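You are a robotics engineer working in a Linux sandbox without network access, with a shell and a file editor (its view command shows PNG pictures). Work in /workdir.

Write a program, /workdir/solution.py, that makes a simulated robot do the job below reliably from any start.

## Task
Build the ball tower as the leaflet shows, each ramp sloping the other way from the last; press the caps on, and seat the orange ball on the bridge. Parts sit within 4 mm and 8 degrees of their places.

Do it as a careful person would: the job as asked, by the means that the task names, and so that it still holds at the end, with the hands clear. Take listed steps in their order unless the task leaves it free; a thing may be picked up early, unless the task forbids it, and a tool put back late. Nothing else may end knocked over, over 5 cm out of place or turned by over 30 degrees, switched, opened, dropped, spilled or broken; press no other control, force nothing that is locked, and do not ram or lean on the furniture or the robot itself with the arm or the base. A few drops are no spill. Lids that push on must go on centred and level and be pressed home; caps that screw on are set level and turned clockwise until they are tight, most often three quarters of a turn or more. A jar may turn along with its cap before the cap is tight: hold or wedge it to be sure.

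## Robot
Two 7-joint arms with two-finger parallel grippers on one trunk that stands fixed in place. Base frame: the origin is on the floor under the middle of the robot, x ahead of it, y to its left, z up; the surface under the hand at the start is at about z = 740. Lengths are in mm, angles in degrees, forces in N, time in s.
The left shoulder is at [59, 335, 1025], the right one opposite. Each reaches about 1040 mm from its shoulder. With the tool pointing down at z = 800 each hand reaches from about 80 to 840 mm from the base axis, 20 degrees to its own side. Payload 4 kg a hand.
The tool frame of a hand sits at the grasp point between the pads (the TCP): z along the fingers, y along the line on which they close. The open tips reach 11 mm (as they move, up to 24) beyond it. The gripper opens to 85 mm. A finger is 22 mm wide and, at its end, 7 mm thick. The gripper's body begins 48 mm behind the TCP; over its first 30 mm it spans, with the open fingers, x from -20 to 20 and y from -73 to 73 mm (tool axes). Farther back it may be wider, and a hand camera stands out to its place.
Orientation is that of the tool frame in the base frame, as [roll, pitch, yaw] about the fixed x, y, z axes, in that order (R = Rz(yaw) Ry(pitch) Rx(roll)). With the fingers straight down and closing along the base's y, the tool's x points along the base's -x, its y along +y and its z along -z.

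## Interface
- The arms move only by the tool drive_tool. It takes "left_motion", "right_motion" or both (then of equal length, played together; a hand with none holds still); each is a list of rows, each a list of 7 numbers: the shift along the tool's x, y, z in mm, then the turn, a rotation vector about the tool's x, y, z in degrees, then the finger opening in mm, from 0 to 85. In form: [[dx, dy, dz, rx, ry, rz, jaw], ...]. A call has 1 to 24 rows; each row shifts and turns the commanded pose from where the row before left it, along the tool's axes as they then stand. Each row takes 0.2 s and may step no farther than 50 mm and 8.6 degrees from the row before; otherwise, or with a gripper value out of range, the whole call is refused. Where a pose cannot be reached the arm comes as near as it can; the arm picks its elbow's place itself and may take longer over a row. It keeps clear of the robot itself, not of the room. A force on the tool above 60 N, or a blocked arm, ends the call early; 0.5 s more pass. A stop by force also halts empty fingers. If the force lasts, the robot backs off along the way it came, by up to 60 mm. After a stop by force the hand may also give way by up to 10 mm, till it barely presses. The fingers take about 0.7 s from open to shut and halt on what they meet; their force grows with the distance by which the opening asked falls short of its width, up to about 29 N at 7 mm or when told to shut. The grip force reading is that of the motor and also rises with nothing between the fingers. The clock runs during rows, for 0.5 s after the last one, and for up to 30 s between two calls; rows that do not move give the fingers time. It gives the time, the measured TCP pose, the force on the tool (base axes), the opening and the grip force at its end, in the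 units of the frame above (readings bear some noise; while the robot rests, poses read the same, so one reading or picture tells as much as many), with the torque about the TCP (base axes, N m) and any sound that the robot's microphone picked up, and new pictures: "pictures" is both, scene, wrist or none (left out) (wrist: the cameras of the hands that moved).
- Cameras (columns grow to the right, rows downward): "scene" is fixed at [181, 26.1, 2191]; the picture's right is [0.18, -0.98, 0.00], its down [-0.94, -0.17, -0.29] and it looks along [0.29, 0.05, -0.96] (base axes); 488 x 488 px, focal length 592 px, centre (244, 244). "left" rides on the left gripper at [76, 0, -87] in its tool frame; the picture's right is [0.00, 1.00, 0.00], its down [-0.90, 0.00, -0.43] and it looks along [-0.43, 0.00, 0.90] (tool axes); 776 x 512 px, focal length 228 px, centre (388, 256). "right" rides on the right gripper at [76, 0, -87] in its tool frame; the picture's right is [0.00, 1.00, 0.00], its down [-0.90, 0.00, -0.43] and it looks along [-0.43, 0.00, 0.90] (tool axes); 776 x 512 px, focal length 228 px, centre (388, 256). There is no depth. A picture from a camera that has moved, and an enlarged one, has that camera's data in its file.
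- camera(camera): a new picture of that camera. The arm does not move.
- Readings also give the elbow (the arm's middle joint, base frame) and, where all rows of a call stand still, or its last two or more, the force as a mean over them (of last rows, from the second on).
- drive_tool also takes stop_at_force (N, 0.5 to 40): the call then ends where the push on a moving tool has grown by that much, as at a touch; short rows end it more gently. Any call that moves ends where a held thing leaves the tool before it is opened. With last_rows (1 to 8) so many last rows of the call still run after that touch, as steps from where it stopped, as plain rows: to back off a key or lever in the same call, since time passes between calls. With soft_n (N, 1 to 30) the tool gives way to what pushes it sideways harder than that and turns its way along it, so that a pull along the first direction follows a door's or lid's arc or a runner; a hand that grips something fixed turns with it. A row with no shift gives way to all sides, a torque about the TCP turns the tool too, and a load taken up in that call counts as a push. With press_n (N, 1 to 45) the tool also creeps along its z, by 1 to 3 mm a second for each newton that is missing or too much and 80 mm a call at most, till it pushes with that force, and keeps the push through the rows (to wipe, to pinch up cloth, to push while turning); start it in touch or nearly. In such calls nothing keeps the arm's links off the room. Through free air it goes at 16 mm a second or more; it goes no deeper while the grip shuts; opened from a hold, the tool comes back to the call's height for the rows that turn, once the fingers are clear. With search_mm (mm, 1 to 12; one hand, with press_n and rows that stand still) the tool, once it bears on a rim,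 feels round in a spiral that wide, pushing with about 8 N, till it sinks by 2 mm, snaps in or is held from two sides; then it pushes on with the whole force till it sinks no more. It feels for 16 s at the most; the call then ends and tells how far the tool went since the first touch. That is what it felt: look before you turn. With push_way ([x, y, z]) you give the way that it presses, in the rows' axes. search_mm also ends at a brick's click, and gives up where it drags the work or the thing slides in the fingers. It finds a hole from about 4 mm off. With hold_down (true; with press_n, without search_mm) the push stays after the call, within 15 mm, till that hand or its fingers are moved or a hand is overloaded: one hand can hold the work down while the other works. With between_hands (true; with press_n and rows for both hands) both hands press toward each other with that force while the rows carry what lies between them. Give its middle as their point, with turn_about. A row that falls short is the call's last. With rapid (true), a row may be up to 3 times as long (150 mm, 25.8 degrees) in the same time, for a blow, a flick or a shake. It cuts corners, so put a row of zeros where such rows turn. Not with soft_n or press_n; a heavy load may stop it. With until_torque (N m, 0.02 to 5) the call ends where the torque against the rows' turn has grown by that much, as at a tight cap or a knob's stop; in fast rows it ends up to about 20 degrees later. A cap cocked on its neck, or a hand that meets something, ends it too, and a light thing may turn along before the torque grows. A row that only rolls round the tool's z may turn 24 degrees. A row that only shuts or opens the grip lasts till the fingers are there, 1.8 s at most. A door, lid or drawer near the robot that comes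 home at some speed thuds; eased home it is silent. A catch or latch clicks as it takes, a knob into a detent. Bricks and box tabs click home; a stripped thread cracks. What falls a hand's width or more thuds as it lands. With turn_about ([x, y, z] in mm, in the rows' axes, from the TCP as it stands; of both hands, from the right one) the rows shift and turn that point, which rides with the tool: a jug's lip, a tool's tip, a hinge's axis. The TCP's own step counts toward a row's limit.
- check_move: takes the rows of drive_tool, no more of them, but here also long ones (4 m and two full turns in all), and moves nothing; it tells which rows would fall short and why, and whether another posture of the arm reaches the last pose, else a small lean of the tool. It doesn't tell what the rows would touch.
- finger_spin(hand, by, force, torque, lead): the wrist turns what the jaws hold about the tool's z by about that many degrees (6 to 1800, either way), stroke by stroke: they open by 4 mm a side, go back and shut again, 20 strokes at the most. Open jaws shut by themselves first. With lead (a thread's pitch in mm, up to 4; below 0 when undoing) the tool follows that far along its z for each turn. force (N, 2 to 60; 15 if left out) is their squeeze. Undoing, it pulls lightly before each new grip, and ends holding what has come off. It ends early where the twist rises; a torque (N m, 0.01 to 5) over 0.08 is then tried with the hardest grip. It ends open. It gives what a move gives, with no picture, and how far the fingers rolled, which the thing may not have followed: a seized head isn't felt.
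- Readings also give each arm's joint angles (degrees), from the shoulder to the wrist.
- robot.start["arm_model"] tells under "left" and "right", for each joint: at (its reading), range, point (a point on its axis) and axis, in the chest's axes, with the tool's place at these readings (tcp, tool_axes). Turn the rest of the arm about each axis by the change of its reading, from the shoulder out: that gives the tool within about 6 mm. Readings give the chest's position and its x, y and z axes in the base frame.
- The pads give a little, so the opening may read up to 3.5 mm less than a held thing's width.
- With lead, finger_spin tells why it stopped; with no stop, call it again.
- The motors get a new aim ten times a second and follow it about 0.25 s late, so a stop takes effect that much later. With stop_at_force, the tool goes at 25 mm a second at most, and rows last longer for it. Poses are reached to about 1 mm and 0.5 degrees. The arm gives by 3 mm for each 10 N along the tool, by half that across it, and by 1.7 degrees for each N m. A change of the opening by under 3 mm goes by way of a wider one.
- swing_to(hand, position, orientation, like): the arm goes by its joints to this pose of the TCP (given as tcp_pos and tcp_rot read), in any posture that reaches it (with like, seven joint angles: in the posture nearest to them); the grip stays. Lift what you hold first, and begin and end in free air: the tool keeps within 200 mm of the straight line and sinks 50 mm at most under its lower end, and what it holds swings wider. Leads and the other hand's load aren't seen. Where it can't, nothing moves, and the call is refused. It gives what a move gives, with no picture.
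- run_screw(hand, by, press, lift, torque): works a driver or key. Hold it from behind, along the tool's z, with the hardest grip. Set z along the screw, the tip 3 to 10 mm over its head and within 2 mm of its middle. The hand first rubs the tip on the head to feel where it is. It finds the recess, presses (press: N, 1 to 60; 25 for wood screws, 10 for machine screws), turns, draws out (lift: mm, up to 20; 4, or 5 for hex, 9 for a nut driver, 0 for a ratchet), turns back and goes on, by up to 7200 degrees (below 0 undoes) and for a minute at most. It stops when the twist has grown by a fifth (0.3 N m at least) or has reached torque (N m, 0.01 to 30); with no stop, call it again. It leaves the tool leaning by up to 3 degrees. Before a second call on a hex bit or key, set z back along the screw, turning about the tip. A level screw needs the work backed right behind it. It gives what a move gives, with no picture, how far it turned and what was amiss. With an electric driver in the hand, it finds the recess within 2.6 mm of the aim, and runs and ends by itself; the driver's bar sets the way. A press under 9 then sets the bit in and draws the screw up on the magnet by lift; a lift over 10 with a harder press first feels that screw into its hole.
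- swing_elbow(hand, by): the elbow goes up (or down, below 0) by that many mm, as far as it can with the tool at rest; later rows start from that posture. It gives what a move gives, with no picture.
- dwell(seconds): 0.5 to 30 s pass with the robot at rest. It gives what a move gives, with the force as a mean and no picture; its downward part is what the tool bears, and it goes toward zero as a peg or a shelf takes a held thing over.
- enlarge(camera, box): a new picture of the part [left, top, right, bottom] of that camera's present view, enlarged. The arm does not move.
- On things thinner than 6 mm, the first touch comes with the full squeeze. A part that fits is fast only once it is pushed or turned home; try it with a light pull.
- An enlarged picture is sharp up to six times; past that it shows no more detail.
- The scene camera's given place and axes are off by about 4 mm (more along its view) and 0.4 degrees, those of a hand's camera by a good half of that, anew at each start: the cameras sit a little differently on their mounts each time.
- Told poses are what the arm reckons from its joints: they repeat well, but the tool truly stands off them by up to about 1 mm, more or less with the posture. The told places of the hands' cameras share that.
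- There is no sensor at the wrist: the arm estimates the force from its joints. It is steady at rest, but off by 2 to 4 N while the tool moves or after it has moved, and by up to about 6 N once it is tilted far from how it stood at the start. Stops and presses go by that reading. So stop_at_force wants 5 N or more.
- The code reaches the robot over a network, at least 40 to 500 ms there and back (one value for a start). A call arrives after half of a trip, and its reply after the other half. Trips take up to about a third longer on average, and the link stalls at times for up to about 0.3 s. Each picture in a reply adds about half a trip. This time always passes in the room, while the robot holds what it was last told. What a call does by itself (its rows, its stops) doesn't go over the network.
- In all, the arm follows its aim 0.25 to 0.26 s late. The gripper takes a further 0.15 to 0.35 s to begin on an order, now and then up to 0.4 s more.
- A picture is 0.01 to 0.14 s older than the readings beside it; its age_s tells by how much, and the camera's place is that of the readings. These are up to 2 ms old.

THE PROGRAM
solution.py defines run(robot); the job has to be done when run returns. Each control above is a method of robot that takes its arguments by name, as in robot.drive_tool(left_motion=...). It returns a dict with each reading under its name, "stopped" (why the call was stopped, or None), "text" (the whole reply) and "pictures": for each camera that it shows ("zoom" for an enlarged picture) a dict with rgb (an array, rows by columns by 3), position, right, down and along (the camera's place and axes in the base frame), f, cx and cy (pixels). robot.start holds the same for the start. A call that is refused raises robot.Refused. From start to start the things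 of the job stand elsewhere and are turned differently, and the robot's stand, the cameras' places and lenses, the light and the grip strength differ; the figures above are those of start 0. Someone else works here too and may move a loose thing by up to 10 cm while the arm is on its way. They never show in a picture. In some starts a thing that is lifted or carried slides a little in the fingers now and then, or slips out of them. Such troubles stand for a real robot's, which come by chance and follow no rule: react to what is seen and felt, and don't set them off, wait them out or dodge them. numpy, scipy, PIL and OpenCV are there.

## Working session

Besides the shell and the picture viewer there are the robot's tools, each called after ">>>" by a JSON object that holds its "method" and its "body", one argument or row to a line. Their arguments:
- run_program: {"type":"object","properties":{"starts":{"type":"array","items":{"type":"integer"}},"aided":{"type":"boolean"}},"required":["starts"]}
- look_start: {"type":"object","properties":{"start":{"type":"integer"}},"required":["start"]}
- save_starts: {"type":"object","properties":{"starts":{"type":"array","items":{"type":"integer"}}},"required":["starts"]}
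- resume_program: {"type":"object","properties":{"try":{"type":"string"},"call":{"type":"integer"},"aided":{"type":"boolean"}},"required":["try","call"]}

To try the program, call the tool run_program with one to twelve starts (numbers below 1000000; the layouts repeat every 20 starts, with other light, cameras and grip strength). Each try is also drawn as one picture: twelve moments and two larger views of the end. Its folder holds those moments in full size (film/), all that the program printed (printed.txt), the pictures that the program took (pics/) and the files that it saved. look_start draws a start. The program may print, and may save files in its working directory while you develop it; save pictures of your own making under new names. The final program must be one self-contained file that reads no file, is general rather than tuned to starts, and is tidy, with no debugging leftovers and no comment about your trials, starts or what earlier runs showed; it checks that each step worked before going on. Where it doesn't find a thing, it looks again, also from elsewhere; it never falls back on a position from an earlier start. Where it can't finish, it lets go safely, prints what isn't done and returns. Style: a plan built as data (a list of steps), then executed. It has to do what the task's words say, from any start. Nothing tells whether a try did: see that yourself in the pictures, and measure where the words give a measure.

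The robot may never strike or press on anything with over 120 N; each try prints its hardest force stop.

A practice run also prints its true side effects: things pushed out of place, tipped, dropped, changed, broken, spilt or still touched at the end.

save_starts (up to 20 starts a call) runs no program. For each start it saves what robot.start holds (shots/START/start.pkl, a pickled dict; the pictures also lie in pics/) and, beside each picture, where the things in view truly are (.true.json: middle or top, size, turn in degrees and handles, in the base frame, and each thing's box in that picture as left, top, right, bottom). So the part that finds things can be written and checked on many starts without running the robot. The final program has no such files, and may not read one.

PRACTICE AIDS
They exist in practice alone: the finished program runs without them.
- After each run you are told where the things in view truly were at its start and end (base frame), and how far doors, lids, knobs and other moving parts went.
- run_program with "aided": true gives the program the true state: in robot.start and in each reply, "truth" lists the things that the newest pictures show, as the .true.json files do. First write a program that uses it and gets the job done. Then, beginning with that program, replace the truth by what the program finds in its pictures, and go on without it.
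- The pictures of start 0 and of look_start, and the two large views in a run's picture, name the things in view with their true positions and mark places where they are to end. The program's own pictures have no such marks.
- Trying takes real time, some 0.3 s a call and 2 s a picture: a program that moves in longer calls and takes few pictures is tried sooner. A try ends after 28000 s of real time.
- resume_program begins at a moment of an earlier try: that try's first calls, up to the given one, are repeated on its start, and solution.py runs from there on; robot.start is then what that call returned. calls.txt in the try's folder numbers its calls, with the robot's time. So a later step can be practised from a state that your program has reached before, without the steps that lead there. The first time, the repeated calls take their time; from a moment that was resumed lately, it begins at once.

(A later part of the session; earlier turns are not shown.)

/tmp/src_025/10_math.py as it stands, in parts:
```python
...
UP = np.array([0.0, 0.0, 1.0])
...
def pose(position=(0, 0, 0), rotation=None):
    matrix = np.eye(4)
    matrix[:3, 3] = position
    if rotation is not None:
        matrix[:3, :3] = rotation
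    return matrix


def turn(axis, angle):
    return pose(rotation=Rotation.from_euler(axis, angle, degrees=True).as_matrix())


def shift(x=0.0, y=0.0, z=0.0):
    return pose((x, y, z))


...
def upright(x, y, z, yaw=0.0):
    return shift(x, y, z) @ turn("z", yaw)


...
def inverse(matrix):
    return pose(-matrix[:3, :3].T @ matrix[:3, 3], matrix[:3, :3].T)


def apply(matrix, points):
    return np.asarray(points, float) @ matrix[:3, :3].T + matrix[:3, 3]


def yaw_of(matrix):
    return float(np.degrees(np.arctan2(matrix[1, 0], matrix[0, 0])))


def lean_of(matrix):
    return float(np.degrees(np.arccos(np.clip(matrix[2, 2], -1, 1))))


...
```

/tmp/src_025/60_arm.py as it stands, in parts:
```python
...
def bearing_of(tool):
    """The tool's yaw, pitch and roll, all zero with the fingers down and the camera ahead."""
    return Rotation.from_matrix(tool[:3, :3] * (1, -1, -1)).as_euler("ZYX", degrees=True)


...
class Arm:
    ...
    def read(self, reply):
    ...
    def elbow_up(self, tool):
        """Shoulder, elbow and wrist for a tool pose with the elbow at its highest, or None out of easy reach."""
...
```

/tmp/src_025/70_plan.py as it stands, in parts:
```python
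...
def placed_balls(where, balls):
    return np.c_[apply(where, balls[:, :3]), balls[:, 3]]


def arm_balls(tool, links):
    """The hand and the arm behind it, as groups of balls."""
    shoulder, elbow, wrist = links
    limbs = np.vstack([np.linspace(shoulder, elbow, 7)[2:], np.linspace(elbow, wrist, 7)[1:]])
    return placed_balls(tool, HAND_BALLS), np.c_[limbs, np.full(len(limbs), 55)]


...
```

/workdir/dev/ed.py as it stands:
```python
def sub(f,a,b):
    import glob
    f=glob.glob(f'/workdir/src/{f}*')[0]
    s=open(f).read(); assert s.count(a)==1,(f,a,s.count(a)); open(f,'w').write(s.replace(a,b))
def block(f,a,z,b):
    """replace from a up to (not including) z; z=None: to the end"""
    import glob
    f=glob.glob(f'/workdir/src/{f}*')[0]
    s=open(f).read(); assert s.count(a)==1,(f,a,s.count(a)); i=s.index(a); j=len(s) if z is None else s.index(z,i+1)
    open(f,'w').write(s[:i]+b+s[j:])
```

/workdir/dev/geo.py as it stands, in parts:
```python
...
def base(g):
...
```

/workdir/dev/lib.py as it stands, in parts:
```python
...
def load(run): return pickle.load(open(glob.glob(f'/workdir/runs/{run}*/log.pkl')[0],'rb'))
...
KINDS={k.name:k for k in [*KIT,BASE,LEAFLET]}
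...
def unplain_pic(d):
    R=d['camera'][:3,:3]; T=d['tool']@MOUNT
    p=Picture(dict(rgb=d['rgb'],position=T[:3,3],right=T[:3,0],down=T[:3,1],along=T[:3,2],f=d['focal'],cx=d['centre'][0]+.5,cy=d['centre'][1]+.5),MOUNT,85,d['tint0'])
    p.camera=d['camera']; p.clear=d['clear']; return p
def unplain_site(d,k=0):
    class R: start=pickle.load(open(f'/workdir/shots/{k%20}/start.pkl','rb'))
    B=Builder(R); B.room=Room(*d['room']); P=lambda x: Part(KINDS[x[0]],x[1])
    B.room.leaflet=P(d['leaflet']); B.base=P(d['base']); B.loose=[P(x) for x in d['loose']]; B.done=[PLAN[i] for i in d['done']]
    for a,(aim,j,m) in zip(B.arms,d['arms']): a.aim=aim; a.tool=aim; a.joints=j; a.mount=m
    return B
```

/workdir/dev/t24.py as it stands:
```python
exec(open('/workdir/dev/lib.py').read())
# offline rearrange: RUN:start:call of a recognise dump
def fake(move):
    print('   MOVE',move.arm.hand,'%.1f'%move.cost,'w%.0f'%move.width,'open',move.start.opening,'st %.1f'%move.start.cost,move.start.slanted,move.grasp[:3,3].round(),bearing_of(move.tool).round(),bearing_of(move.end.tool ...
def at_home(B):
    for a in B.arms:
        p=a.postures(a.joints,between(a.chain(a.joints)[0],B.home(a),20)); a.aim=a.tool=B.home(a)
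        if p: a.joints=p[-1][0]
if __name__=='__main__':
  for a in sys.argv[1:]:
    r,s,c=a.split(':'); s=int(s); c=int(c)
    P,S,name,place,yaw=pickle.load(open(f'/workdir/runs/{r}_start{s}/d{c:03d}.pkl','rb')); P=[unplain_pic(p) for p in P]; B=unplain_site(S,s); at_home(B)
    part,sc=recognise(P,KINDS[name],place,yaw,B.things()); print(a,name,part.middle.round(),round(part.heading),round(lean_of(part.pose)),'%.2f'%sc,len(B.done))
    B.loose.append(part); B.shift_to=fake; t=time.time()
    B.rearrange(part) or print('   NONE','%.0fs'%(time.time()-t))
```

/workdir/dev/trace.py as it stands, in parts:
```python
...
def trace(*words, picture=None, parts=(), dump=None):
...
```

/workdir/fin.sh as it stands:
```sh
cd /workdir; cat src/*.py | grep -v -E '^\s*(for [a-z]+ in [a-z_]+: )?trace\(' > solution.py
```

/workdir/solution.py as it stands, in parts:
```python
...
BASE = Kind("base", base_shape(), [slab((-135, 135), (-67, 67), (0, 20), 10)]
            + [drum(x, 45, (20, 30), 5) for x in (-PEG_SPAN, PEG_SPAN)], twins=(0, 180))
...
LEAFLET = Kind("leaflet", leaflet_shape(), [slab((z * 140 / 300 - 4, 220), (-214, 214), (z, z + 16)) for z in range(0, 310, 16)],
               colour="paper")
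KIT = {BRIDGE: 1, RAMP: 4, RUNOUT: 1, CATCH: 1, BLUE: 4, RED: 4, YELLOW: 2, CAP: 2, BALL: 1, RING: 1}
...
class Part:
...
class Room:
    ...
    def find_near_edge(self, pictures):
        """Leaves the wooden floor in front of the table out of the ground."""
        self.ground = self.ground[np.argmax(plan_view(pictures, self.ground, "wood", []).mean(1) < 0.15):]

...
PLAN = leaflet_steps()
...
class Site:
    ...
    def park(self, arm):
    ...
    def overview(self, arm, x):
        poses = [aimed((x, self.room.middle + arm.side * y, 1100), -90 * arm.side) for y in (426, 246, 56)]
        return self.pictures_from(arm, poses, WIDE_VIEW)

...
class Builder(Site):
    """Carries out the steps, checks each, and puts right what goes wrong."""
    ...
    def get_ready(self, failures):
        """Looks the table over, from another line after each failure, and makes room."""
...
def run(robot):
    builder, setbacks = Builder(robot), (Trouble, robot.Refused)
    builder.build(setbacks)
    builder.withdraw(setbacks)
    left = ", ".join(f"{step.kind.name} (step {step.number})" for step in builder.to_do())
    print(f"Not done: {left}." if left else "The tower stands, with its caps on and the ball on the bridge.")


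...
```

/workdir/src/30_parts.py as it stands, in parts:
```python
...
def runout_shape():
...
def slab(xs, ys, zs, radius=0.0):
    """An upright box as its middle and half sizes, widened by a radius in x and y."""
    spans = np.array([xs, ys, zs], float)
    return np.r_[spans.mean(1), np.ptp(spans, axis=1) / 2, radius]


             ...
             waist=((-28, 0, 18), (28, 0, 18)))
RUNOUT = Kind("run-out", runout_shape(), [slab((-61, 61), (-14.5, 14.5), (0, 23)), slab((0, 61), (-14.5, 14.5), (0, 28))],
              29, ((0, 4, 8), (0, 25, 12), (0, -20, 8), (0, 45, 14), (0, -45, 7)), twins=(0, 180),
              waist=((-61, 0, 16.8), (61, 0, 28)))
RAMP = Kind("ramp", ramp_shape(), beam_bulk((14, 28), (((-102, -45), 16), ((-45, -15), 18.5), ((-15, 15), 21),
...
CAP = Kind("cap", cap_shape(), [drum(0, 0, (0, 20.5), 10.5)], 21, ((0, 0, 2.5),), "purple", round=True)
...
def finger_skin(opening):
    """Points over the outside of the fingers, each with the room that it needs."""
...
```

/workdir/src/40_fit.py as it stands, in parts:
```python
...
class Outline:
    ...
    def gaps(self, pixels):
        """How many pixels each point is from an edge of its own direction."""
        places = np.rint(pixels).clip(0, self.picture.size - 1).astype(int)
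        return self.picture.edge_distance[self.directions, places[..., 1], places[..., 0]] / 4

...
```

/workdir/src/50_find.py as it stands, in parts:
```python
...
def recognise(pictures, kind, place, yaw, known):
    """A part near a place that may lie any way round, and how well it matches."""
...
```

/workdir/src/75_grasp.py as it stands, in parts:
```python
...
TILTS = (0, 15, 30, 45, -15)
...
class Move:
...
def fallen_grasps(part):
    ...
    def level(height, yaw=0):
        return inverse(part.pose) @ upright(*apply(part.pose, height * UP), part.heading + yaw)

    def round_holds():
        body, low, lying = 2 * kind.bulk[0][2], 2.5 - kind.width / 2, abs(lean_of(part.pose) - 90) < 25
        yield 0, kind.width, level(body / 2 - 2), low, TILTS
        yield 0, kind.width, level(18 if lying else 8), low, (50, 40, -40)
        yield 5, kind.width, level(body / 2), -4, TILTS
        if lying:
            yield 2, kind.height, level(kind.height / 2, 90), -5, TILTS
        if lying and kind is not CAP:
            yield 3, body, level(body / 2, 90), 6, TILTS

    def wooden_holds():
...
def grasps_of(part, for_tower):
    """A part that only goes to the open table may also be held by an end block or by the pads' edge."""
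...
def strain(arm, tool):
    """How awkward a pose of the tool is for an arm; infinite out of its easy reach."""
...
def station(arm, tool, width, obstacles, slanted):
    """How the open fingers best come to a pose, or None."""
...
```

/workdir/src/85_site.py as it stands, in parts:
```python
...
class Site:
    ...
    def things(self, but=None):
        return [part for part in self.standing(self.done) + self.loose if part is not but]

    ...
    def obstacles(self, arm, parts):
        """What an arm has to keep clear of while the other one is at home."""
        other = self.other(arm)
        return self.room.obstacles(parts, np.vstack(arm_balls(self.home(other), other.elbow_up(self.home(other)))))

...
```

```bash
cd /workdir && cat > dev/t30.py <<'E'
exec(open('/workdir/dev/t24.py').read().split("if __name__")[0])
r,s,c=sys.argv[1].split(':'); s=int(s); c=int(c)
P,S,name,place,yaw=pickle.load(open(f'/workdir/runs/{r}_start{s}/d{c:03d}.pkl','rb')); P=[unplain_pic(p) for p in P]; B=unplain_site(S,s); at_home(B)
part,sc=recognise(P,KINDS[name],place,yaw,B.things()); B.loose.append(part)
print(B.base.pose[:3,3],yaw_of(B.base.pose),part.middle,part.heading)
names=['b']*(5+9)+[p.kind.name for p in B.things()+[B.room.leaflet] for _ in p.kind.bulk]
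for arm in B.arms:
  ob=B.obstacles(arm,B.things()); nm=['b']*(len(ob.sizes)-len(names)+14)+names[14:]
  for cost,w,gs in grasps_of(part,False):
    tool=part.pose@gs[0]; st=strain(arm,tool)
    if st>20: continue
    hg=ob.gaps(*arm_balls(tool,arm.elbow_up(tool))); fg=ob.gaps(placed_balls(tool,finger_skin(round(w+5))))
    print(arm.hand,'%.1f'%cost,bearing_of(tool).round(),'strain %.1f'%st,'hand %.0f'%hg.min(),nm[hg.argmin()],'fing %.1f'%fg.min(),nm[fg.argmin()],[bool(station(arm,tool,w,ob,sl)) for sl in (0,1)])
E
python3 dev/t30.py 024:192:452
```

```text
[448.96 113.76 740.69] 109.59524042315918 [461.29 134.15 780.09] -28.623640456202956
left 0.0 [-29.   0.  -0.] strain 0.0 hand -16 ramp fing -10.6 run-out [False, False]
left 0.5 [-29. -15.  -0.] strain 4.3 hand -27 ramp fing -11.1 run-out [False, False]
left 1.5 [-29.  15.  -0.] strain 0.0 hand 5 ramp fing -11.3 run-out [False, False]
left 0.0 [151.   0.   0.] strain 2.6 hand -40 ramp fing -10.6 run-out [False, False]
left 0.5 [151. -15.  -0.] strain 2.6 hand -21 ramp fing -11.3 run-out [False, False]
left 1.0 [151. -30.   0.] strain 2.6 hand 7 ramp fing -10.0 run-out [False, False]
left 1.5 [151. -45.  -0.] strain 4.9 hand 30 b fing -11.0 run-out [False, False]
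left 1.5 [151.  15.  -0.] strain 6.9 hand -38 ramp fing -11.1 run-out [False, False]
left 2.3 [-29.  40.  -0.] strain 0.4 hand 30 b fing -9.8 run-out [False, False]
left 1.7 [151. -50.  -0.] strain 9.0 hand 30 b fing -10.5 run-out [False, False]
left 1.3 [151. -40.  -0.] strain 3.1 hand 24 ramp fing -9.8 run-out [False, False]
left 5.0 [-29.   0.  -0.] strain 0.0 hand -15 ramp fing -9.5 run-out [False, False]
left 5.5 [-29. -15.  -0.] strain 3.9 hand -33 ramp fing -12.0 ramp [False, False]
left 6.5 [-29.  15.  -0.] strain 0.0 hand 7 ramp fing -9.5 run-out [False, False]
left 5.0 [151.   0.   0.] strain 2.6 hand -42 ramp fing -9.5 run-out [False, False]
left 5.5 [151. -15.  -0.] strain 2.6 hand -18 ramp fing -9.5 run-out [False, False]
left 6.0 [151. -30.   0.] strain 2.6 hand 10 ramp fing -9.5 run-out [False, False]
left 6.5 [151. -45.  -0.] strain 5.2 hand 30 b fing -8.9 run-out [False, False]
left 6.5 [151.  15.  -0.] strain 6.5 hand -37 ramp fing -12.0 ramp [False, False]
right 0.0 [-29.   0.  -0.] strain 0.5 hand -16 ramp fing -10.6 run-out [False, False]
right 0.5 [-29. -15.  -0.] strain 0.6 hand -27 ramp fing -11.1 run-out [False, False]
right 1.0 [-29. -30.  -0.] strain 0.7 hand -46 ramp fing -9.9 run-out [False, False]
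right 1.5 [-29. -45.  -0.] strain 0.8 hand -44 ramp fing -12.7 ramp [False, False]
right 1.5 [-29.  15.  -0.] strain 0.4 hand 5 ramp fing -11.3 run-out [False, False]
right 0.0 [151.   0.   0.] strain 0.9 hand -40 ramp fing -10.6 run-out [False, False]
right 0.5 [151. -15.  -0.] strain 1.0 hand -21 ramp fing -11.3 run-out [False, False]
right 1.0 [151. -30.   0.] strain 1.3 hand 7 ramp fing -10.0 run-out [False, False]
right 1.5 [151. -45.  -0.] strain 2.4 hand 30 b fing -11.0 run-out [False, False]
right 1.5 [151.  15.  -0.] strain 0.7 hand -38 ramp fing -11.1 run-out [False, False]
right 1.7 [-29. -50.  -0.] strain 0.9 hand -50 ramp fing -16.1 ramp [False, False]
right 1.3 [-29. -40.  -0.] strain 0.8 hand -52 ramp fing -11.0 run-out [False, False]
right 2.3 [-29.  40.  -0.] strain 1.1 hand 30 b fing -9.8 run-out [False, False]
right 1.7 [151. -50.  -0.] strain 3.7 hand 30 b fing -10.5 run-out [False, False]
right 1.3 [151. -40.  -0.] strain 2.0 hand 24 ramp fing -9.8 run-out [False, False]
right 2.3 [151.  40.  -0.] strain 0.6 hand -52 ramp fing -11.0 run-out [False, False]
right 5.0 [-29.   0.  -0.] strain 0.5 hand -15 ramp fing -9.5 run-out [False, False]
right 5.5 [-29. -15.  -0.] strain 0.6 hand -33 ramp fing -12.0 ramp [False, False]
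right 6.0 [-29. -30.  -0.] strain 0.7 hand -45 ramp fing -14.0 ramp [False, False]
right 6.5 [-29. -45.  -0.] strain 0.8 hand -45 ramp fing -11.9 ramp [False, False]
right 6.5 [-29.  15.  -0.] strain 0.4 hand 7 ramp fing -9.5 run-out [False, False]
right 5.0 [151.   0.   0.] strain 0.9 hand -42 ramp fing -9.5 run-out [False, False]
right 5.5 [151. -15.  -0.] strain 1.0 hand -18 ramp fing -9.5 run-out [False, False]
right 6.0 [151. -30.   0.] strain 1.3 hand 10 ramp fing -9.5 run-out [False, False]
right 6.5 [151. -45.  -0.] strain 2.5 hand 30 b fing -8.9 run-out [False, False]
right 6.5 [151.  15.  -0.] strain 0.7 hand -37 ramp fing -12.0 ramp [False, False]
```

```bash
cd /workdir && cat > /tmp/e4.py <<'E'
import sys; sys.path.insert(0,'/workdir/dev')
from ed import *
sub('75', """        if lying:
            yield 2,""", """        if kind is not CAP:
            yield 7, 10, level(body + 5) @ shift(7), -3, TILTS
        if lying:
            yield 2,""")
E
python3 /tmp/e4.py; python3 dev/t30.py 024:192:452 | awk '$2>=7'; python3 dev/t24.py 024:192:452
```

```text
[448.96 113.76 740.69] 109.59524042315918 [461.29 134.15 780.09] -28.623640456202956
left 7.0 [-29.   0.  -0.] strain 0.0 hand -2 ramp fing -5.2 ramp [False, False]
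left 7.5 [-29. -15.  -0.] strain 2.9 hand -21 ramp fing -8.7 ramp [False, False]
left 8.5 [-29.  15.  -0.] strain 0.0 hand 20 ramp fing -0.1 run-out [True, True]
left 7.0 [151.   0.   0.] strain 2.6 hand -29 ramp fing -5.2 ramp [False, False]
left 7.5 [151. -15.  -0.] strain 2.6 hand -3 ramp fing -0.1 run-out [False, False]
left 8.0 [151. -30.   0.] strain 2.6 hand 25 ramp fing -0.2 run-out [True, True]
left 8.5 [151. -45.  -0.] strain 7.7 hand 30 b fing -0.6 run-out [False, False]
left 8.5 [151.  15.  -0.] strain 5.5 hand -30 ramp fing -8.7 ramp [False, False]
right 7.0 [-29.   0.  -0.] strain 0.5 hand -2 ramp fing -5.2 ramp [False, False]
right 7.5 [-29. -15.  -0.] strain 0.6 hand -21 ramp fing -8.7 ramp [False, False]
right 8.0 [-29. -30.  -0.] strain 0.7 hand -33 ramp fing -10.9 ramp [False, False]
right 8.5 [-29. -45.  -0.] strain 0.8 hand -50 ramp fing -12.8 ramp [False, False]
right 8.5 [-29.  15.  -0.] strain 0.4 hand 20 ramp fing -0.1 run-out [True, True]
right 7.0 [151.   0.   0.] strain 0.9 hand -29 ramp fing -5.2 ramp [False, False]
right 7.5 [151. -15.  -0.] strain 1.0 hand -3 ramp fing -0.1 run-out [False, False]
right 8.0 [151. -30.   0.] strain 1.6 hand 25 ramp fing -0.2 run-out [True, True]
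right 8.5 [151. -45.  -0.] strain 3.4 hand 30 b fing -0.6 run-out [False, False]
right 8.5 [151.  15.  -0.] strain 0.8 hand -30 ramp fing -8.7 ramp [False, False]
024:192:452 red pillar [461. 134. 780.] -29 63 0.86 13
   MOVE right 27.5 w10 open 15.0 st 19.0 False [-15.   0.  44.] [151. -30.   0.] [105.  33.   0.] [310.  38. 740.] 0 9s
```

>>> {"method": "save_starts", "body": {
  "starts": [192]
}}

```text
shots/192: start.pkl, pics/000_scene.true.json, pics/000_right.true.json, pics/000_left.true.json
```

```bash
cd /workdir && ls dev runs/017_start159; sed -n 450,454p runs/024_start192/calls.txt
```

```text
dev:
collect.py
drop.py
e1.py
e2.py
e3.py
e4.py
e5.py
ed.py
ends.py
g1.py
g2.py
geo.py
lean.py
lib.py
lint.py
ps.py
rect.py
sheet.py
t1.py
t10.py
t11.py
t12.py
t13.py
t14.py
t15.py
t16.py
t17.py
t18.py
t19.py
t2.py
t20.py
t21.py
t22.py
t23.py
t24.py
t25.py
t26.py
t27.py
t28.py
t29.py
t3.py
t30.py
t4.py
t5.py
t6.py
t7.py
t8.py
t9.py
tr.py
trace.py
tt.sh
xlib.py
zs.py

runs/017_start159:
calls.txt
film
film.png
printed.txt
solution.py
450 990.4 s enlarge
451 993.9 s drive_tool
452 993.9 s enlarge
453 1005.7 s drive_tool
454 1008.6 s drive_tool
```

```bash
cd /workdir && cat > /tmp/e5.py <<'E'
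import sys; sys.path.insert(0,'/workdir/dev')
from ed import *
sub('90', """    builder, setbacks = Builder(robot), (Trouble, robot.Refused)
""", """    builder = Builder(robot)
    setbacks = (Trouble, robot.Refused, ValueError)  # the last from a fit that has nothing to go on
""")
E
python3 /tmp/e5.py
cat > dev/mkresume.py <<'E'
# python3 dev/mkresume.py RUN start dumpcall : solution.py that takes up the state of a recognise or overview dump
import sys,pickle,base64,zlib,glob
r,s,c=sys.argv[1],int(sys.argv[2]),int(sys.argv[3])
D=pickle.load(open(f'/workdir/runs/{r}_start{s}/d{c:03d}.pkl','rb')); S=D[1]
st=pickle.load(open(f'/workdir/shots/{s}/start.pkl','rb')); st['pictures'].pop('scene',None)
blob=base64.b64encode(zlib.compress(pickle.dumps((S,st,D[0][0]['tint0'])))).decode()
src=''.join(open(f).read() for f in sorted(glob.glob('/workdir/src/*.py')))+open('/workdir/dev/trace.py').read()
src+=f'''

import base64, zlib
_S, _ST, _ = pickle.loads(zlib.decompress(base64.b64decode({blob!r})))
_init = Builder.__init__
def _init2(self, robot):
    now, robot.start = robot.start, _ST
    _init(self, robot)
    K = {{k.name: k for k in [*KIT, BASE, LEAFLET]}}; P = lambda x: Part(K[x[0]], x[1])
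    self.room.leaflet = P(_S['leaflet']); self.base = P(_S['base']); self.loose = [P(x) for x in _S['loose']]; self.done = [PLAN[i] for i in _S['done']]
    now = robot.dwell(seconds=0.5)
    for a, (aim, j, m) in zip(self.arms, _S['arms']): a.read(now); a.aim = a.tool.copy(); a.mount = m
    self.calibrated = True
    for a in self.arms: self.park(a)
    self.room.find_near_edge(sum((self.overview(a, 580) for a in self.arms), []))
    self.get_ready(1)
Builder.__init__ = _init2
'''
open('/workdir/solution.py','w').write(src)
E
python3 dev/mkresume.py 024 192 452; ls -la solution.py
```

```text
-rw-r--r-- 1 agent agent 2048565 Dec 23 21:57 solution.py
```

>>> {"method": "resume_program", "body": {
  "try": "runs/024_start192",
  "call": 452,
  "aided": true
}}

```text
start 192: the program ran to its end; ended at 1099 s after 51 calls; force stops 0; side effects: none; picture: runs/027_start192/film.png
truly, at the start (base frame, mm): tower base middle [449.0, 114.0, 755.0], turned 109.0 degrees; run-out middle [707.0, 157.0, 754.0], turned 76.0 degrees; catch pad middle [637.0, 1.0, 749.0], turned -71.0 degrees; yellow pillar middle [775.0, -268.0, 764.0], turned -47.0 degrees; yellow pillar middle [885.0, -110.0, 764.0], turned 38.0 degrees; tower ramp middle [439.0, 462.0, 759.0], turned -53.0 degrees; blue pillar middle [835.0, -136.0, 760.0], turned -70.0 degrees; red pillar middle [437.0, -99.0, 753.0], turned -88.0 degrees; tower ramp middle [409.0, -258.0, 759.0], turned 133.0 degrees; blue pillar middle [679.0, -284.0, 760.0], turned 97.0 degrees; red pillar middle [659.0, -79.0, 753.0], turned -127.0 degrees; tower ramp middle [593.0, 441.0, 759.0], turned -90.0 degrees; blue pillar middle [757.0, -123.0, 760.0], turned 7.0 degrees; red pillar middle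 [675.0, -332.0, 753.0], turned -11.0 degrees; tower ramp middle [579.0, -245.0, 759.0], turned 93.0 degrees; blue pillar middle [728.0, -361.0, 760.0], turned -115.0 degrees
truly, at the end (base frame, mm): tower base middle [449.0, 114.0, 755.0], turned 109.0 degrees; run-out middle [442.0, 71.0, 774.0], turned -102.0 degrees; catch pad middle [462.0, 158.0, 769.0], turned 76.0 degrees; yellow pillar middle [445.0, -10.0, 784.0], turned 17.0 degrees; yellow pillar middle [368.0, 207.0, 784.0], turned 102.0 degrees; tower ramp middle [406.0, 99.0, 861.0], turned -71.0 degrees; blue pillar middle [835.0, -136.0, 760.0], turned -70.0 degrees; red pillar middle [368.0, 207.0, 839.0], turned -56.0 degrees; tower ramp middle [406.0, 99.0, 904.0], turned 110.0 degrees; blue pillar middle [445.0, -10.0, 832.0], turned 99.0 degrees; red pillar middle [445.0, -9.0, 882.0], turned -152.0 degrees; tower ramp middle [593.0, 441.0, 759.0], turned -90.0 degrees; blue pillar middle [445.0, -9.0, 919.0], turned 29.0 degrees; red pillar middle [674.0, -336.0, 753.0], turned -17.0 degrees; tower ramp middle [406.0, 98.0, 817.0], turned 110.0 degrees; blue pillar middle [368.0, 208.0, 875.0], turned 145.0 degrees
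in pick
    raise Trouble(f"the fingers did not get hold of the {part.kind.name}")
<run_path>.Trouble: the fingers did not get hold of the red pillar
```

```bash
cd /workdir && cut -c1-200 runs/027_start192/trace.txt | tail -40
```

```text
1056 c40 audit 2 catch pad 0.90 [ 0.2 -0.9 -0.   0.1  0.   0.3] 
1056 c40 view [p4]
1056 c40 view [p5]
1056 c40 view [p6]
1056 c40 view [p7]
1056 c40 view [p8]
1056 c40 view [p9]
1065 c40 STEP 0 red pillar right [451.  139.8] cost 30.8 [151.2 -30.    0. ] [105.   33.9   0. ] 15.0 26.0  [-15.7   0.   43.9] 
1090 c44 pick red pillar [-0.1 -0.3 -1. ] match 0.89 [p10]
1101 c48 width 0.0 
1107 c51 Traceback (most recent call last):
  File "solution.py", line 2083, in run
    try: _run(_Spy(robot))
         ~~~~^^^^^^^^^^^^^
  File "solution.py", line 2041, in run
    builder = Builder(robot)
  File "solution.py", line 2101, in _init2
    self.get_ready(1)
    ~~~~~~~~~~~~~~^^^
  File "solution.py", line 2010, in get_ready
    self.tidy_up()
    ~~~~~~~~~~~~^^
  File "solution.py", line 1956, in tidy_up
    if not any(self.rearrange(part) for part in list(self.loose) if part.astray and part.kind is not RING):
           ~~~^^^^^^^^^^^^^^^^^^^^^^^^^^^^^^^^^^^^^^^^^^^^^^^^^^^^^^^^^^^^^^^^^^^^^^^^^^^^^^^^^^^^^^^^^^^^
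  File "solution.py", line 1956, in <genexpr>
    if not any(self.rearrange(part) for part in list(self.loose) if part.astray and part.kind is not RING):
               ~~~~~~~~~~~~~~^^^^^^
  File "solution.py", line 1950, in rearrange
    self.shift_to(move)
    ~~~~~~~~~~~~~^^^^^^
  File "solution.py", line 1911, in shift_to
    placed = self.bring(move, Step(0, move.part.kind, None, slack=9))
  File "solution.py", line 1890, in bring
    held, snaps = self.pick(move), arm.snaps
                  ~~~~~~~~~^^^^^^
  File "solution.py", line 1791, in pick
    raise Trouble(f"the fingers did not get hold of the {part.kind.name}")
<run_path>.Trouble: the fingers did not get hold of the red pillar
 
```

```bash
cd /workdir && cat > /tmp/e6.py <<'E'
import sys; sys.path.insert(0,'/workdir/dev')
from ed import *
sub('75', """            yield 7, 10, level(body + 5) @ shift(7), -3, TILTS
""", """            yield 7, 10, pose(), body + 1, (15, -15, 30, -30, 50, -50)
""")
E
python3 /tmp/e6.py; python3 dev/t30.py 024:192:452 | awk '$2>=7'; python3 dev/t24.py 024:192:452
```

```text
[448.96 113.76 740.69] 109.59524042315918 [461.29 134.15 780.09] -28.623640456202956
left 7.5 [-29.  48.   0.] strain 8.6 hand 30 b fing -3.4 run-out [False, False]
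left 8.0 [-29.  33.   0.] strain 0.0 hand 30 b fing -3.5 run-out [False, False]
left 8.7 [-29.  13.   0.] strain 0.0 hand 19 ramp fing -3.0 run-out [False, False]
left 8.5 [151. -48.  -0.] strain 11.2 hand 30 b fing -3.4 run-out [False, False]
left 9.0 [151. -33.  -0.] strain 2.6 hand 29 ramp fing -3.5 run-out [False, False]
left 9.7 [151. -13.  -0.] strain 2.6 hand -6 ramp fing -3.0 run-out [False, False]
right 7.5 [-29.  48.   0.] strain 3.5 hand 30 b fing -3.4 run-out [False, False]
right 8.0 [-29.  33.   0.] strain 1.0 hand 30 b fing -3.5 run-out [False, False]
right 8.7 [-29.  13.   0.] strain 0.4 hand 19 ramp fing -3.0 run-out [False, False]
right 8.5 [151. -48.  -0.] strain 4.5 hand 30 b fing -3.4 run-out [False, False]
right 9.0 [151. -33.  -0.] strain 1.8 hand 29 ramp fing -3.5 run-out [False, False]
right 9.7 [151. -13.  -0.] strain 1.0 hand -6 ramp fing -3.0 run-out [False, False]
024:192:452 red pillar [461. 134. 780.] -29 63 0.86 13
   NONE 2s
```

```bash
cd /workdir && cat > /tmp/e7.py <<'E'
import sys; sys.path.insert(0,'/workdir/dev')
from ed import *
sub('30', """runout_shape(), [slab((-61, 61), (-14.5, 14.5), (0, 23)), slab((0, 61), (-14.5, 14.5), (0, 28))],
""", """runout_shape(),
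              [slab(xs, (-14.5, 14.5), (0, top)) for xs, top in (((-61, 61), 18.5), ((-42, 61), 23), ((0, 61), 28))],
""")
E
python3 /tmp/e7.py; python3 dev/t30.py 024:192:452 | awk '$2>=7'; python3 dev/t24.py 024:192:452; python3 dev/mkresume.py 024 192 452
```

```text
[448.96 113.76 740.69] 109.59524042315918 [461.29 134.15 780.09] -28.623640456202956
left 7.5 [-29.  48.   0.] strain 8.6 hand 30 b fing -3.1 run-out [False, False]
left 8.0 [-29.  33.   0.] strain 0.0 hand 30 b fing -1.1 catch pad [False, False]
left 8.7 [-29.  13.   0.] strain 0.0 hand 19 ramp fing -0.5 catch pad [True, False]
left 8.5 [151. -48.  -0.] strain 11.2 hand 30 b fing -3.1 run-out [False, False]
left 9.0 [151. -33.  -0.] strain 2.6 hand 29 ramp fing -1.1 catch pad [False, False]
left 9.7 [151. -13.  -0.] strain 2.6 hand -6 ramp fing -0.5 catch pad [False, False]
right 7.5 [-29.  48.   0.] strain 3.5 hand 30 b fing -3.1 run-out [False, False]
right 8.0 [-29.  33.   0.] strain 1.0 hand 30 b fing -1.1 catch pad [False, False]
right 8.7 [-29.  13.   0.] strain 0.4 hand 19 ramp fing -0.5 catch pad [True, False]
right 8.5 [151. -48.  -0.] strain 4.5 hand 30 b fing -3.1 run-out [False, False]
right 9.0 [151. -33.  -0.] strain 1.8 hand 29 ramp fing -1.1 catch pad [False, False]
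right 9.7 [151. -13.  -0.] strain 1.0 hand -6 ramp fing -0.5 catch pad [False, False]
024:192:452 red pillar [461. 134. 780.] -29 63 0.86 13
   MOVE right 46.2 w10 open 15.0 st 36.1 False [-12.  -0.  42.] [-29.  13.   0.] [105. -50.  -0.] [310.  38. 740.] 0 9s
```

>>> {"method": "resume_program", "body": {
  "try": "runs/024_start192",
  "call": 452,
  "aided": true
}}

```text
start 192: the program ran to its end; ended at 1097 s after 51 calls; force stops 0; side effects: none; picture: runs/028_start192/film.png
truly, at the start (base frame, mm): tower base middle [449.0, 114.0, 755.0], turned 109.0 degrees; run-out middle [707.0, 157.0, 754.0], turned 76.0 degrees; catch pad middle [637.0, 1.0, 749.0], turned -71.0 degrees; yellow pillar middle [775.0, -268.0, 764.0], turned -47.0 degrees; yellow pillar middle [885.0, -110.0, 764.0], turned 38.0 degrees; tower ramp middle [439.0, 462.0, 759.0], turned -53.0 degrees; blue pillar middle [835.0, -136.0, 760.0], turned -70.0 degrees; red pillar middle [437.0, -99.0, 753.0], turned -88.0 degrees; tower ramp middle [409.0, -258.0, 759.0], turned 133.0 degrees; blue pillar middle [679.0, -284.0, 760.0], turned 97.0 degrees; red pillar middle [659.0, -79.0, 753.0], turned -127.0 degrees; tower ramp middle [593.0, 441.0, 759.0], turned -90.0 degrees; blue pillar middle [757.0, -123.0, 760.0], turned 7.0 degrees; red pillar middle [675.0, -332.0, 753.0], turned -11.0 degrees; tower ramp middle [579.0, -245.0, 759.0], turned 93.0 degrees; blue pillar middle [728.0, -361.0, 760.0], turned -115.0 degrees
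truly, at the end (base frame, mm): tower base middle [449.0, 114.0, 755.0], turned 109.0 degrees; run-out middle [442.0, 70.0, 774.0], turned -102.0 degrees; catch pad middle [462.0, 158.0, 769.0], turned 77.0 degrees; yellow pillar middle [445.0, -10.0, 784.0], turned 17.0 degrees; yellow pillar middle [368.0, 207.0, 784.0], turned 102.0 degrees; tower ramp middle [406.0, 99.0, 861.0], turned -71.0 degrees; blue pillar middle [835.0, -136.0, 760.0], turned -70.0 degrees; red pillar middle [368.0, 207.0, 839.0], turned -56.0 degrees; tower ramp middle [406.0, 99.0, 904.0], turned 110.0 degrees; blue pillar middle [445.0, -10.0, 832.0], turned 99.0 degrees; red pillar middle [445.0, -9.0, 882.0], turned -152.0 degrees; tower ramp middle [593.0, 441.0, 759.0], turned -90.0 degrees; blue pillar middle [445.0, -9.0, 919.0], turned 29.0 degrees; red pillar middle [674.0, -336.0, 753.0], turned -17.0 degrees; tower ramp middle [406.0, 98.0, 817.0], turned 110.0 degrees; blue pillar middle [368.0, 208.0, 875.0], turned 145.0 degrees
in pick
    raise Trouble(f"the fingers did not get hold of the {part.kind.name}")
<run_path>.Trouble: the fingers did not get hold of the red pillar
```

```bash
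cd /workdir && cut -c1-200 runs/028_start192/trace.txt | grep -v "^ " | tail -5; grep -E "STEP|pick|width|!" runs/028_start192/trace.txt | head; ls runs/028_start192/film; python3 - <<'E'
import pickle
L=pickle.load(open('/workdir/runs/028_start192/truth.pkl','rb'))
for n,t,r in L[-9:]: print(n,r['right_tcp_pos'],r['right_tcp_rot'],r['right_grip_width'])
for n,t,r in L:
    for x in t:
        if 'red' in x['name']: print(n,x)
E
```

```text
<run_path>.Trouble: the fingers did not get hold of the red pillar
 102 c40 STEP 0 red pillar right [451.1 140. ] cost 47.2 [-29.4  34.3  -0.6] [105. -30.  -0.] 15.0 26.0  [-6.7  0.  44.2] 
 126 c44 pick red pillar [-0.4 -0.7  0.2] match 0.97 [p10]
 142 c48 width 0.0 
    held, snaps = self.pick(move), arm.snaps
  File "solution.py", line 1792, in pick
00_994s.png
01_994s.png
02_994s.png
03_1051s.png
04_1051s.png
05_1051s.png
06_1051s.png
07_1051s.png
08_1051s.png
09_1097s.png
10_1097s.png
11_1097s.png
43 [466.3, 133.0, 850.0] [179.3, 34.4, -29.5] 15.3Traceback (most recent call last):
  File "<stdin>", line 3, in <module>
KeyError: 'right_tcp_pos'
```

View /workdir/runs/028_start192/film.png

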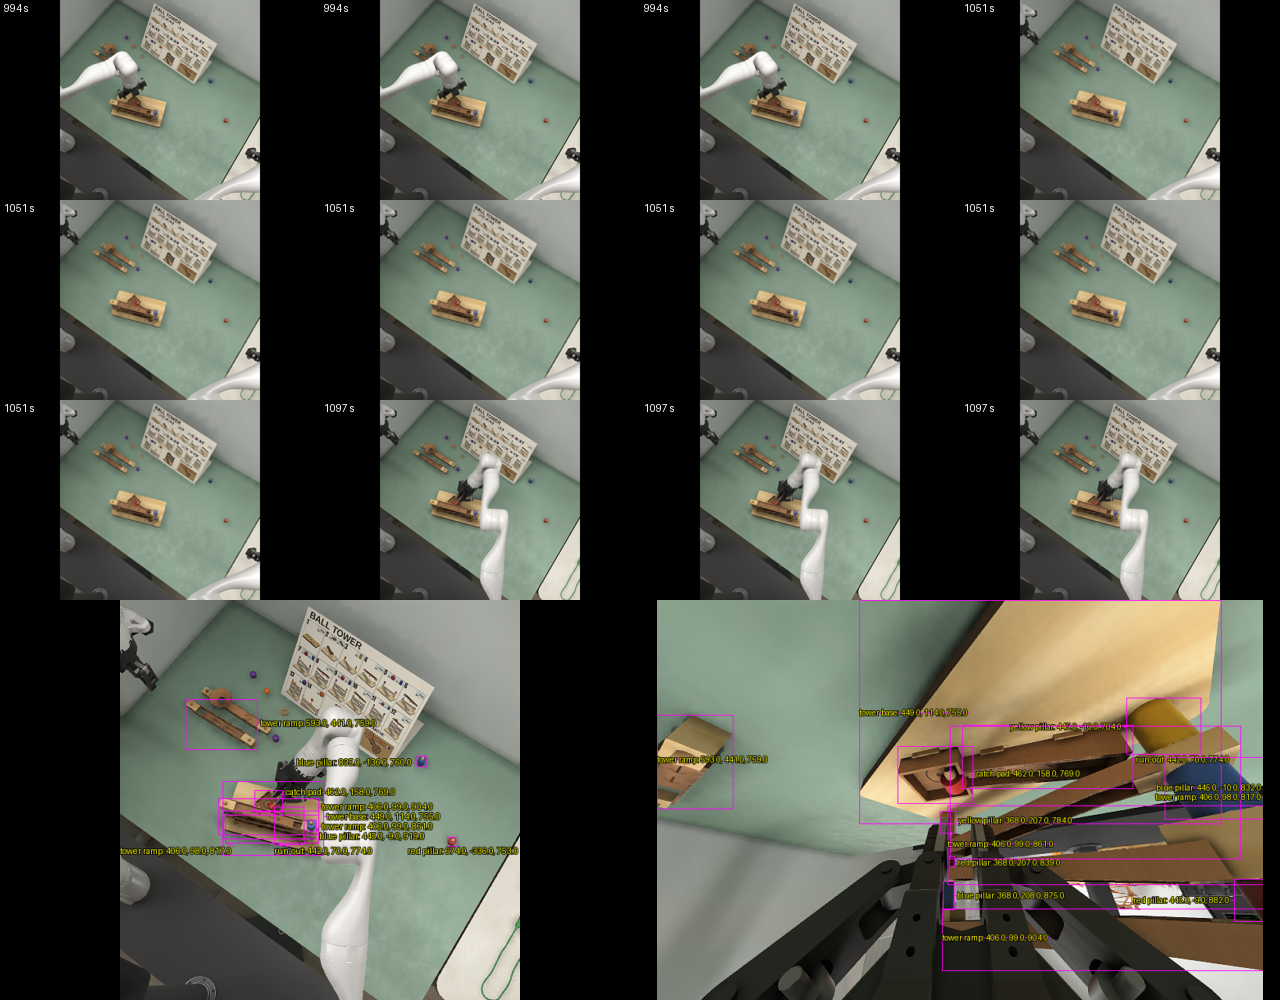

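```bash
cd /workdir && python3 - <<'E'
import pickle
L=pickle.load(open('/workdir/runs/028_start192/truth.pkl','rb'))
for n,t,r in L[-9:]: print(n,r.get('right_tcp_pos'),r.get('right_tcp_rot'),r.get('right_grip_width'))
E
grep -E "recognise|cand" runs/028_start192/trace.txt; grep -h -E "width" runs/0*/trace.txt | awk '{print int($4+0.5)}' | sort -n | uniq -c | tr '\n' ';'
```

```text
43 [466.3, 133.0, 850.0] [179.3, 34.4, -29.5] 15.3
44 None None None
45 [483.7, 121.8, 849.7] [179.3, 35.3, -29.0] 15.3
46 [483.9, 122.4, 803.5] [179.5, 35.4, -28.9] 15.3
47 [484.2, 123.1, 803.6] [-180.0, 35.4, -28.6] 0.0
48 [484.2, 123.0, 803.6] [179.9, 35.4, -28.7] 0.0
49 [484.3, 123.0, 804.1] [180.0, 35.5, -28.7] 14.7
50 [484.3, 123.0, 804.1] [180.0, 35.5, -28.7] 14.7
51 [483.6, 122.0, 850.1] [179.6, 35.1, -28.9] 14.7
  92 c40      cand [461.3 134.3 779.9] 64 0.83 477 
  92 c40      cand [461.3 134.3 779.9] 64 0.83 472 
  92 c40      cand [461.3 134.4 780. ] 65 0.82 471 
  92 c40      cand [453.1 138.8 775.4] 113 0.68 412 
  92 c40      cand [453.1 138.7 775.4] 113 0.67 406 
  92 c40   recognise red pillar [461.3 134.3 779.9] -29 64 0.83 [p1]
  92 c40   recognise red pillar [461.3 134.3 779.9] -29 64 0.83 [p2]
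  92 c40   recognise red pillar [461.3 134.3 779.9] -29 64 0.83 [p3]
     64 0;      1 10;      3 15;      3 16;      3 18;     57 19;     21 20;    135 21;    127 22;    603 23;    438 29;      1 30;      3 33;      1 40;      1 43;      1 48;     84 56;
```

View /workdir/runs/028_start192/p010.jpg

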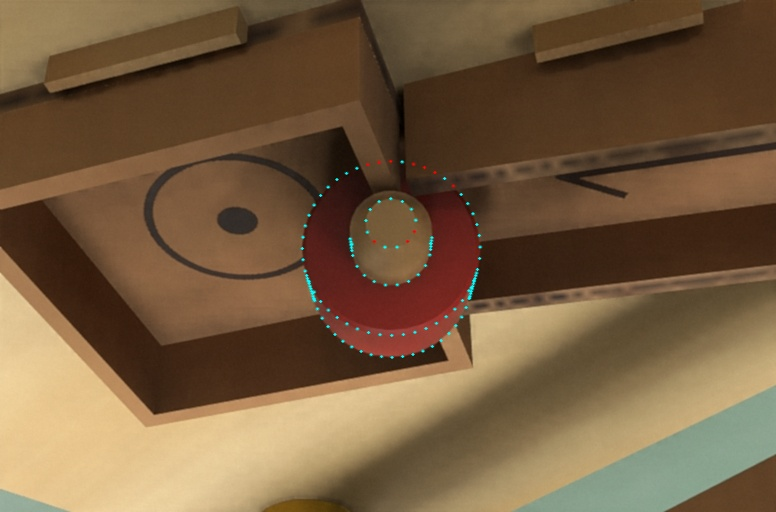

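```bash
cd /workdir && cat > /tmp/e8.py <<'E'
import sys; sys.path.insert(0,'/workdir/dev')
from ed import *
block('75', "    def level(height, yaw=0):", "    def wooden_holds():", '''    def level(height):
        return inverse(part.pose) @ upright(*apply(part.pose, height * UP), part.heading)

    def by_the_ends(length):
        return shift(z=length / 2) @ turn("y", -90) @ turn("z", 90)

    def round_holds():
        body, low, slope = 2 * kind.bulk[0][2], 2.5 - kind.width / 2, abs(lean_of(part.pose) - 90)
        yield 0, kind.width, level(body / 2 - 2), low, TILTS
        yield 0, kind.width, level(18 if slope < 25 else 8), low, (50, 40, -40)
        yield 5, kind.width, level(body / 2), -4, TILTS
        if slope < 40:
            yield 2, kind.height, by_the_ends(kind.height), -5, TILTS
        if slope < 40 and kind is not CAP:
            yield 3, body, by_the_ends(body), 6, TILTS

''')
E
python3 /tmp/e8.py; python3 dev/t30.py 024:192:452 | grep True; python3 dev/t24.py 024:192:452; python3 dev/t30.py 024:192:452 | grep -v -E "\-?0\.\] " 
```

```text
024:192:452 red pillar [461. 134. 780.] -29 63 0.86 13
   NONE 1s
[448.96 113.76 740.69] 109.59524042315918 [461.29 134.15 780.09] -28.623640456202956
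left 2.5 [ 68. -13. -27.] strain 2.1 hand -55 ramp fing -16.0 ramp [False, False]
left 3.5 [ 86. -39. -35.] strain 1.8 hand -39 ramp fing -14.2 ramp [False, False]
left 3.5 [ 55.  13. -27.] strain 1.3 hand -31 ramp fing -10.8 ramp [False, False]
left 2.5 [-125.  -13.   27.] strain 2.1 hand -28 ramp fing -10.8 ramp [False, False]
left 3.5 [-143.  -39.   35.] strain 1.9 hand -11 ramp fing -1.2 catch pad [False, False]
left 3.5 [-112.   13.   27.] strain 1.6 hand -55 ramp fing -16.0 ramp [False, False]
left 4.5 [ 86. -39. -35.] strain 1.8 hand -31 ramp fing -15.4 ramp [False, False]
left 4.5 [ 55.  13. -27.] strain 1.3 hand -36 ramp fing -10.4 ramp [False, False]
left 3.5 [-125.  -13.   27.] strain 2.1 hand -24 ramp fing -10.4 ramp [False, False]
left 4.5 [-143.  -39.   35.] strain 1.9 hand -14 ramp fing 0.4 catch pad [False, False]
right 2.0 [ 61.  -0. -27.] strain 0.0 hand -40 ramp fing -16.9 ramp [False, False]
right 2.5 [ 68. -13. -27.] strain 0.0 hand -55 ramp fing -16.0 ramp [False, False]
right 3.5 [ 86. -39. -35.] strain 0.1 hand -39 ramp fing -14.2 ramp [False, False]
right 3.5 [ 55.  13. -27.] strain 0.8 hand -31 ramp fing -10.8 ramp [False, False]
right 2.0 [-119.    0.   27.] strain 2.6 hand -40 ramp fing -16.9 ramp [False, False]
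right 2.5 [-125.  -13.   27.] strain 3.2 hand -28 ramp fing -10.8 ramp [False, False]
right 3.5 [-112.   13.   27.] strain 2.5 hand -55 ramp fing -16.0 ramp [False, False]
right 3.0 [ 61.  -0. -27.] strain 0.0 hand -47 ramp fing -15.1 ramp [False, False]
right 3.5 [ 68. -13. -27.] strain 0.0 hand -59 ramp fing -16.9 ramp [False, False]
right 4.5 [ 86. -39. -35.] strain 0.1 hand -31 ramp fing -15.4 ramp [False, False]
right 4.5 [ 55.  13. -27.] strain 0.8 hand -36 ramp fing -10.4 ramp [False, False]
right 3.0 [-119.    0.   27.] strain 2.6 hand -47 ramp fing -15.1 ramp [False, False]
right 3.5 [-125.  -13.   27.] strain 3.2 hand -24 ramp fing -10.4 ramp [False, False]
right 4.5 [-112.   13.   27.] strain 2.6 hand -59 ramp fing -16.9 ramp [False, False]
```

```bash
cd /workdir && cp /tmp/src_025/75_grasp.py /tmp/src_025/30_parts.py src/ && diff -r /tmp/src_025 src; sh fin.sh && python3 dev/lint.py | grep -v -E "shadows .* (x|z|spans)$"; grep -n -E "trace|pickle|open\(|truth" solution.py; python3 -c "
import runpy; m=runpy.run_path('/workdir/solution.py'); print(len(m['PLAN']))"; md5sum solution.py; cp solution.py /tmp/solution_final1.py; tail -12 solution.py
```

```text
diff -r /tmp/src_025/90_build.py src/90_build.py
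309c309,310
<     builder, setbacks = Builder(robot), (Trouble, robot.Refused)
---
>     builder = Builder(robot)
>     setbacks = (Trouble, robot.Refused, ValueError)  # the last from a fit that has nothing to go on
unused global run
unused def run
shadows __init__ table_tint
21
6ee6791ffda851108966842b2964c5ec  solution.py
        for arm in sorted(self.arms, key=self.is_home):
            with suppress(*setbacks):
                self.park(arm)


def run(robot):
    builder = Builder(robot)
    setbacks = (Trouble, robot.Refused, ValueError)  # the last from a fit that has nothing to go on
    builder.build(setbacks)
    builder.withdraw(setbacks)
    left = ", ".join(f"{step.kind.name} (step {step.number})" for step in builder.to_do())
    print(f"Not done: {left}." if left else "The tower stands, with its caps on and the ball on the bridge.")
```

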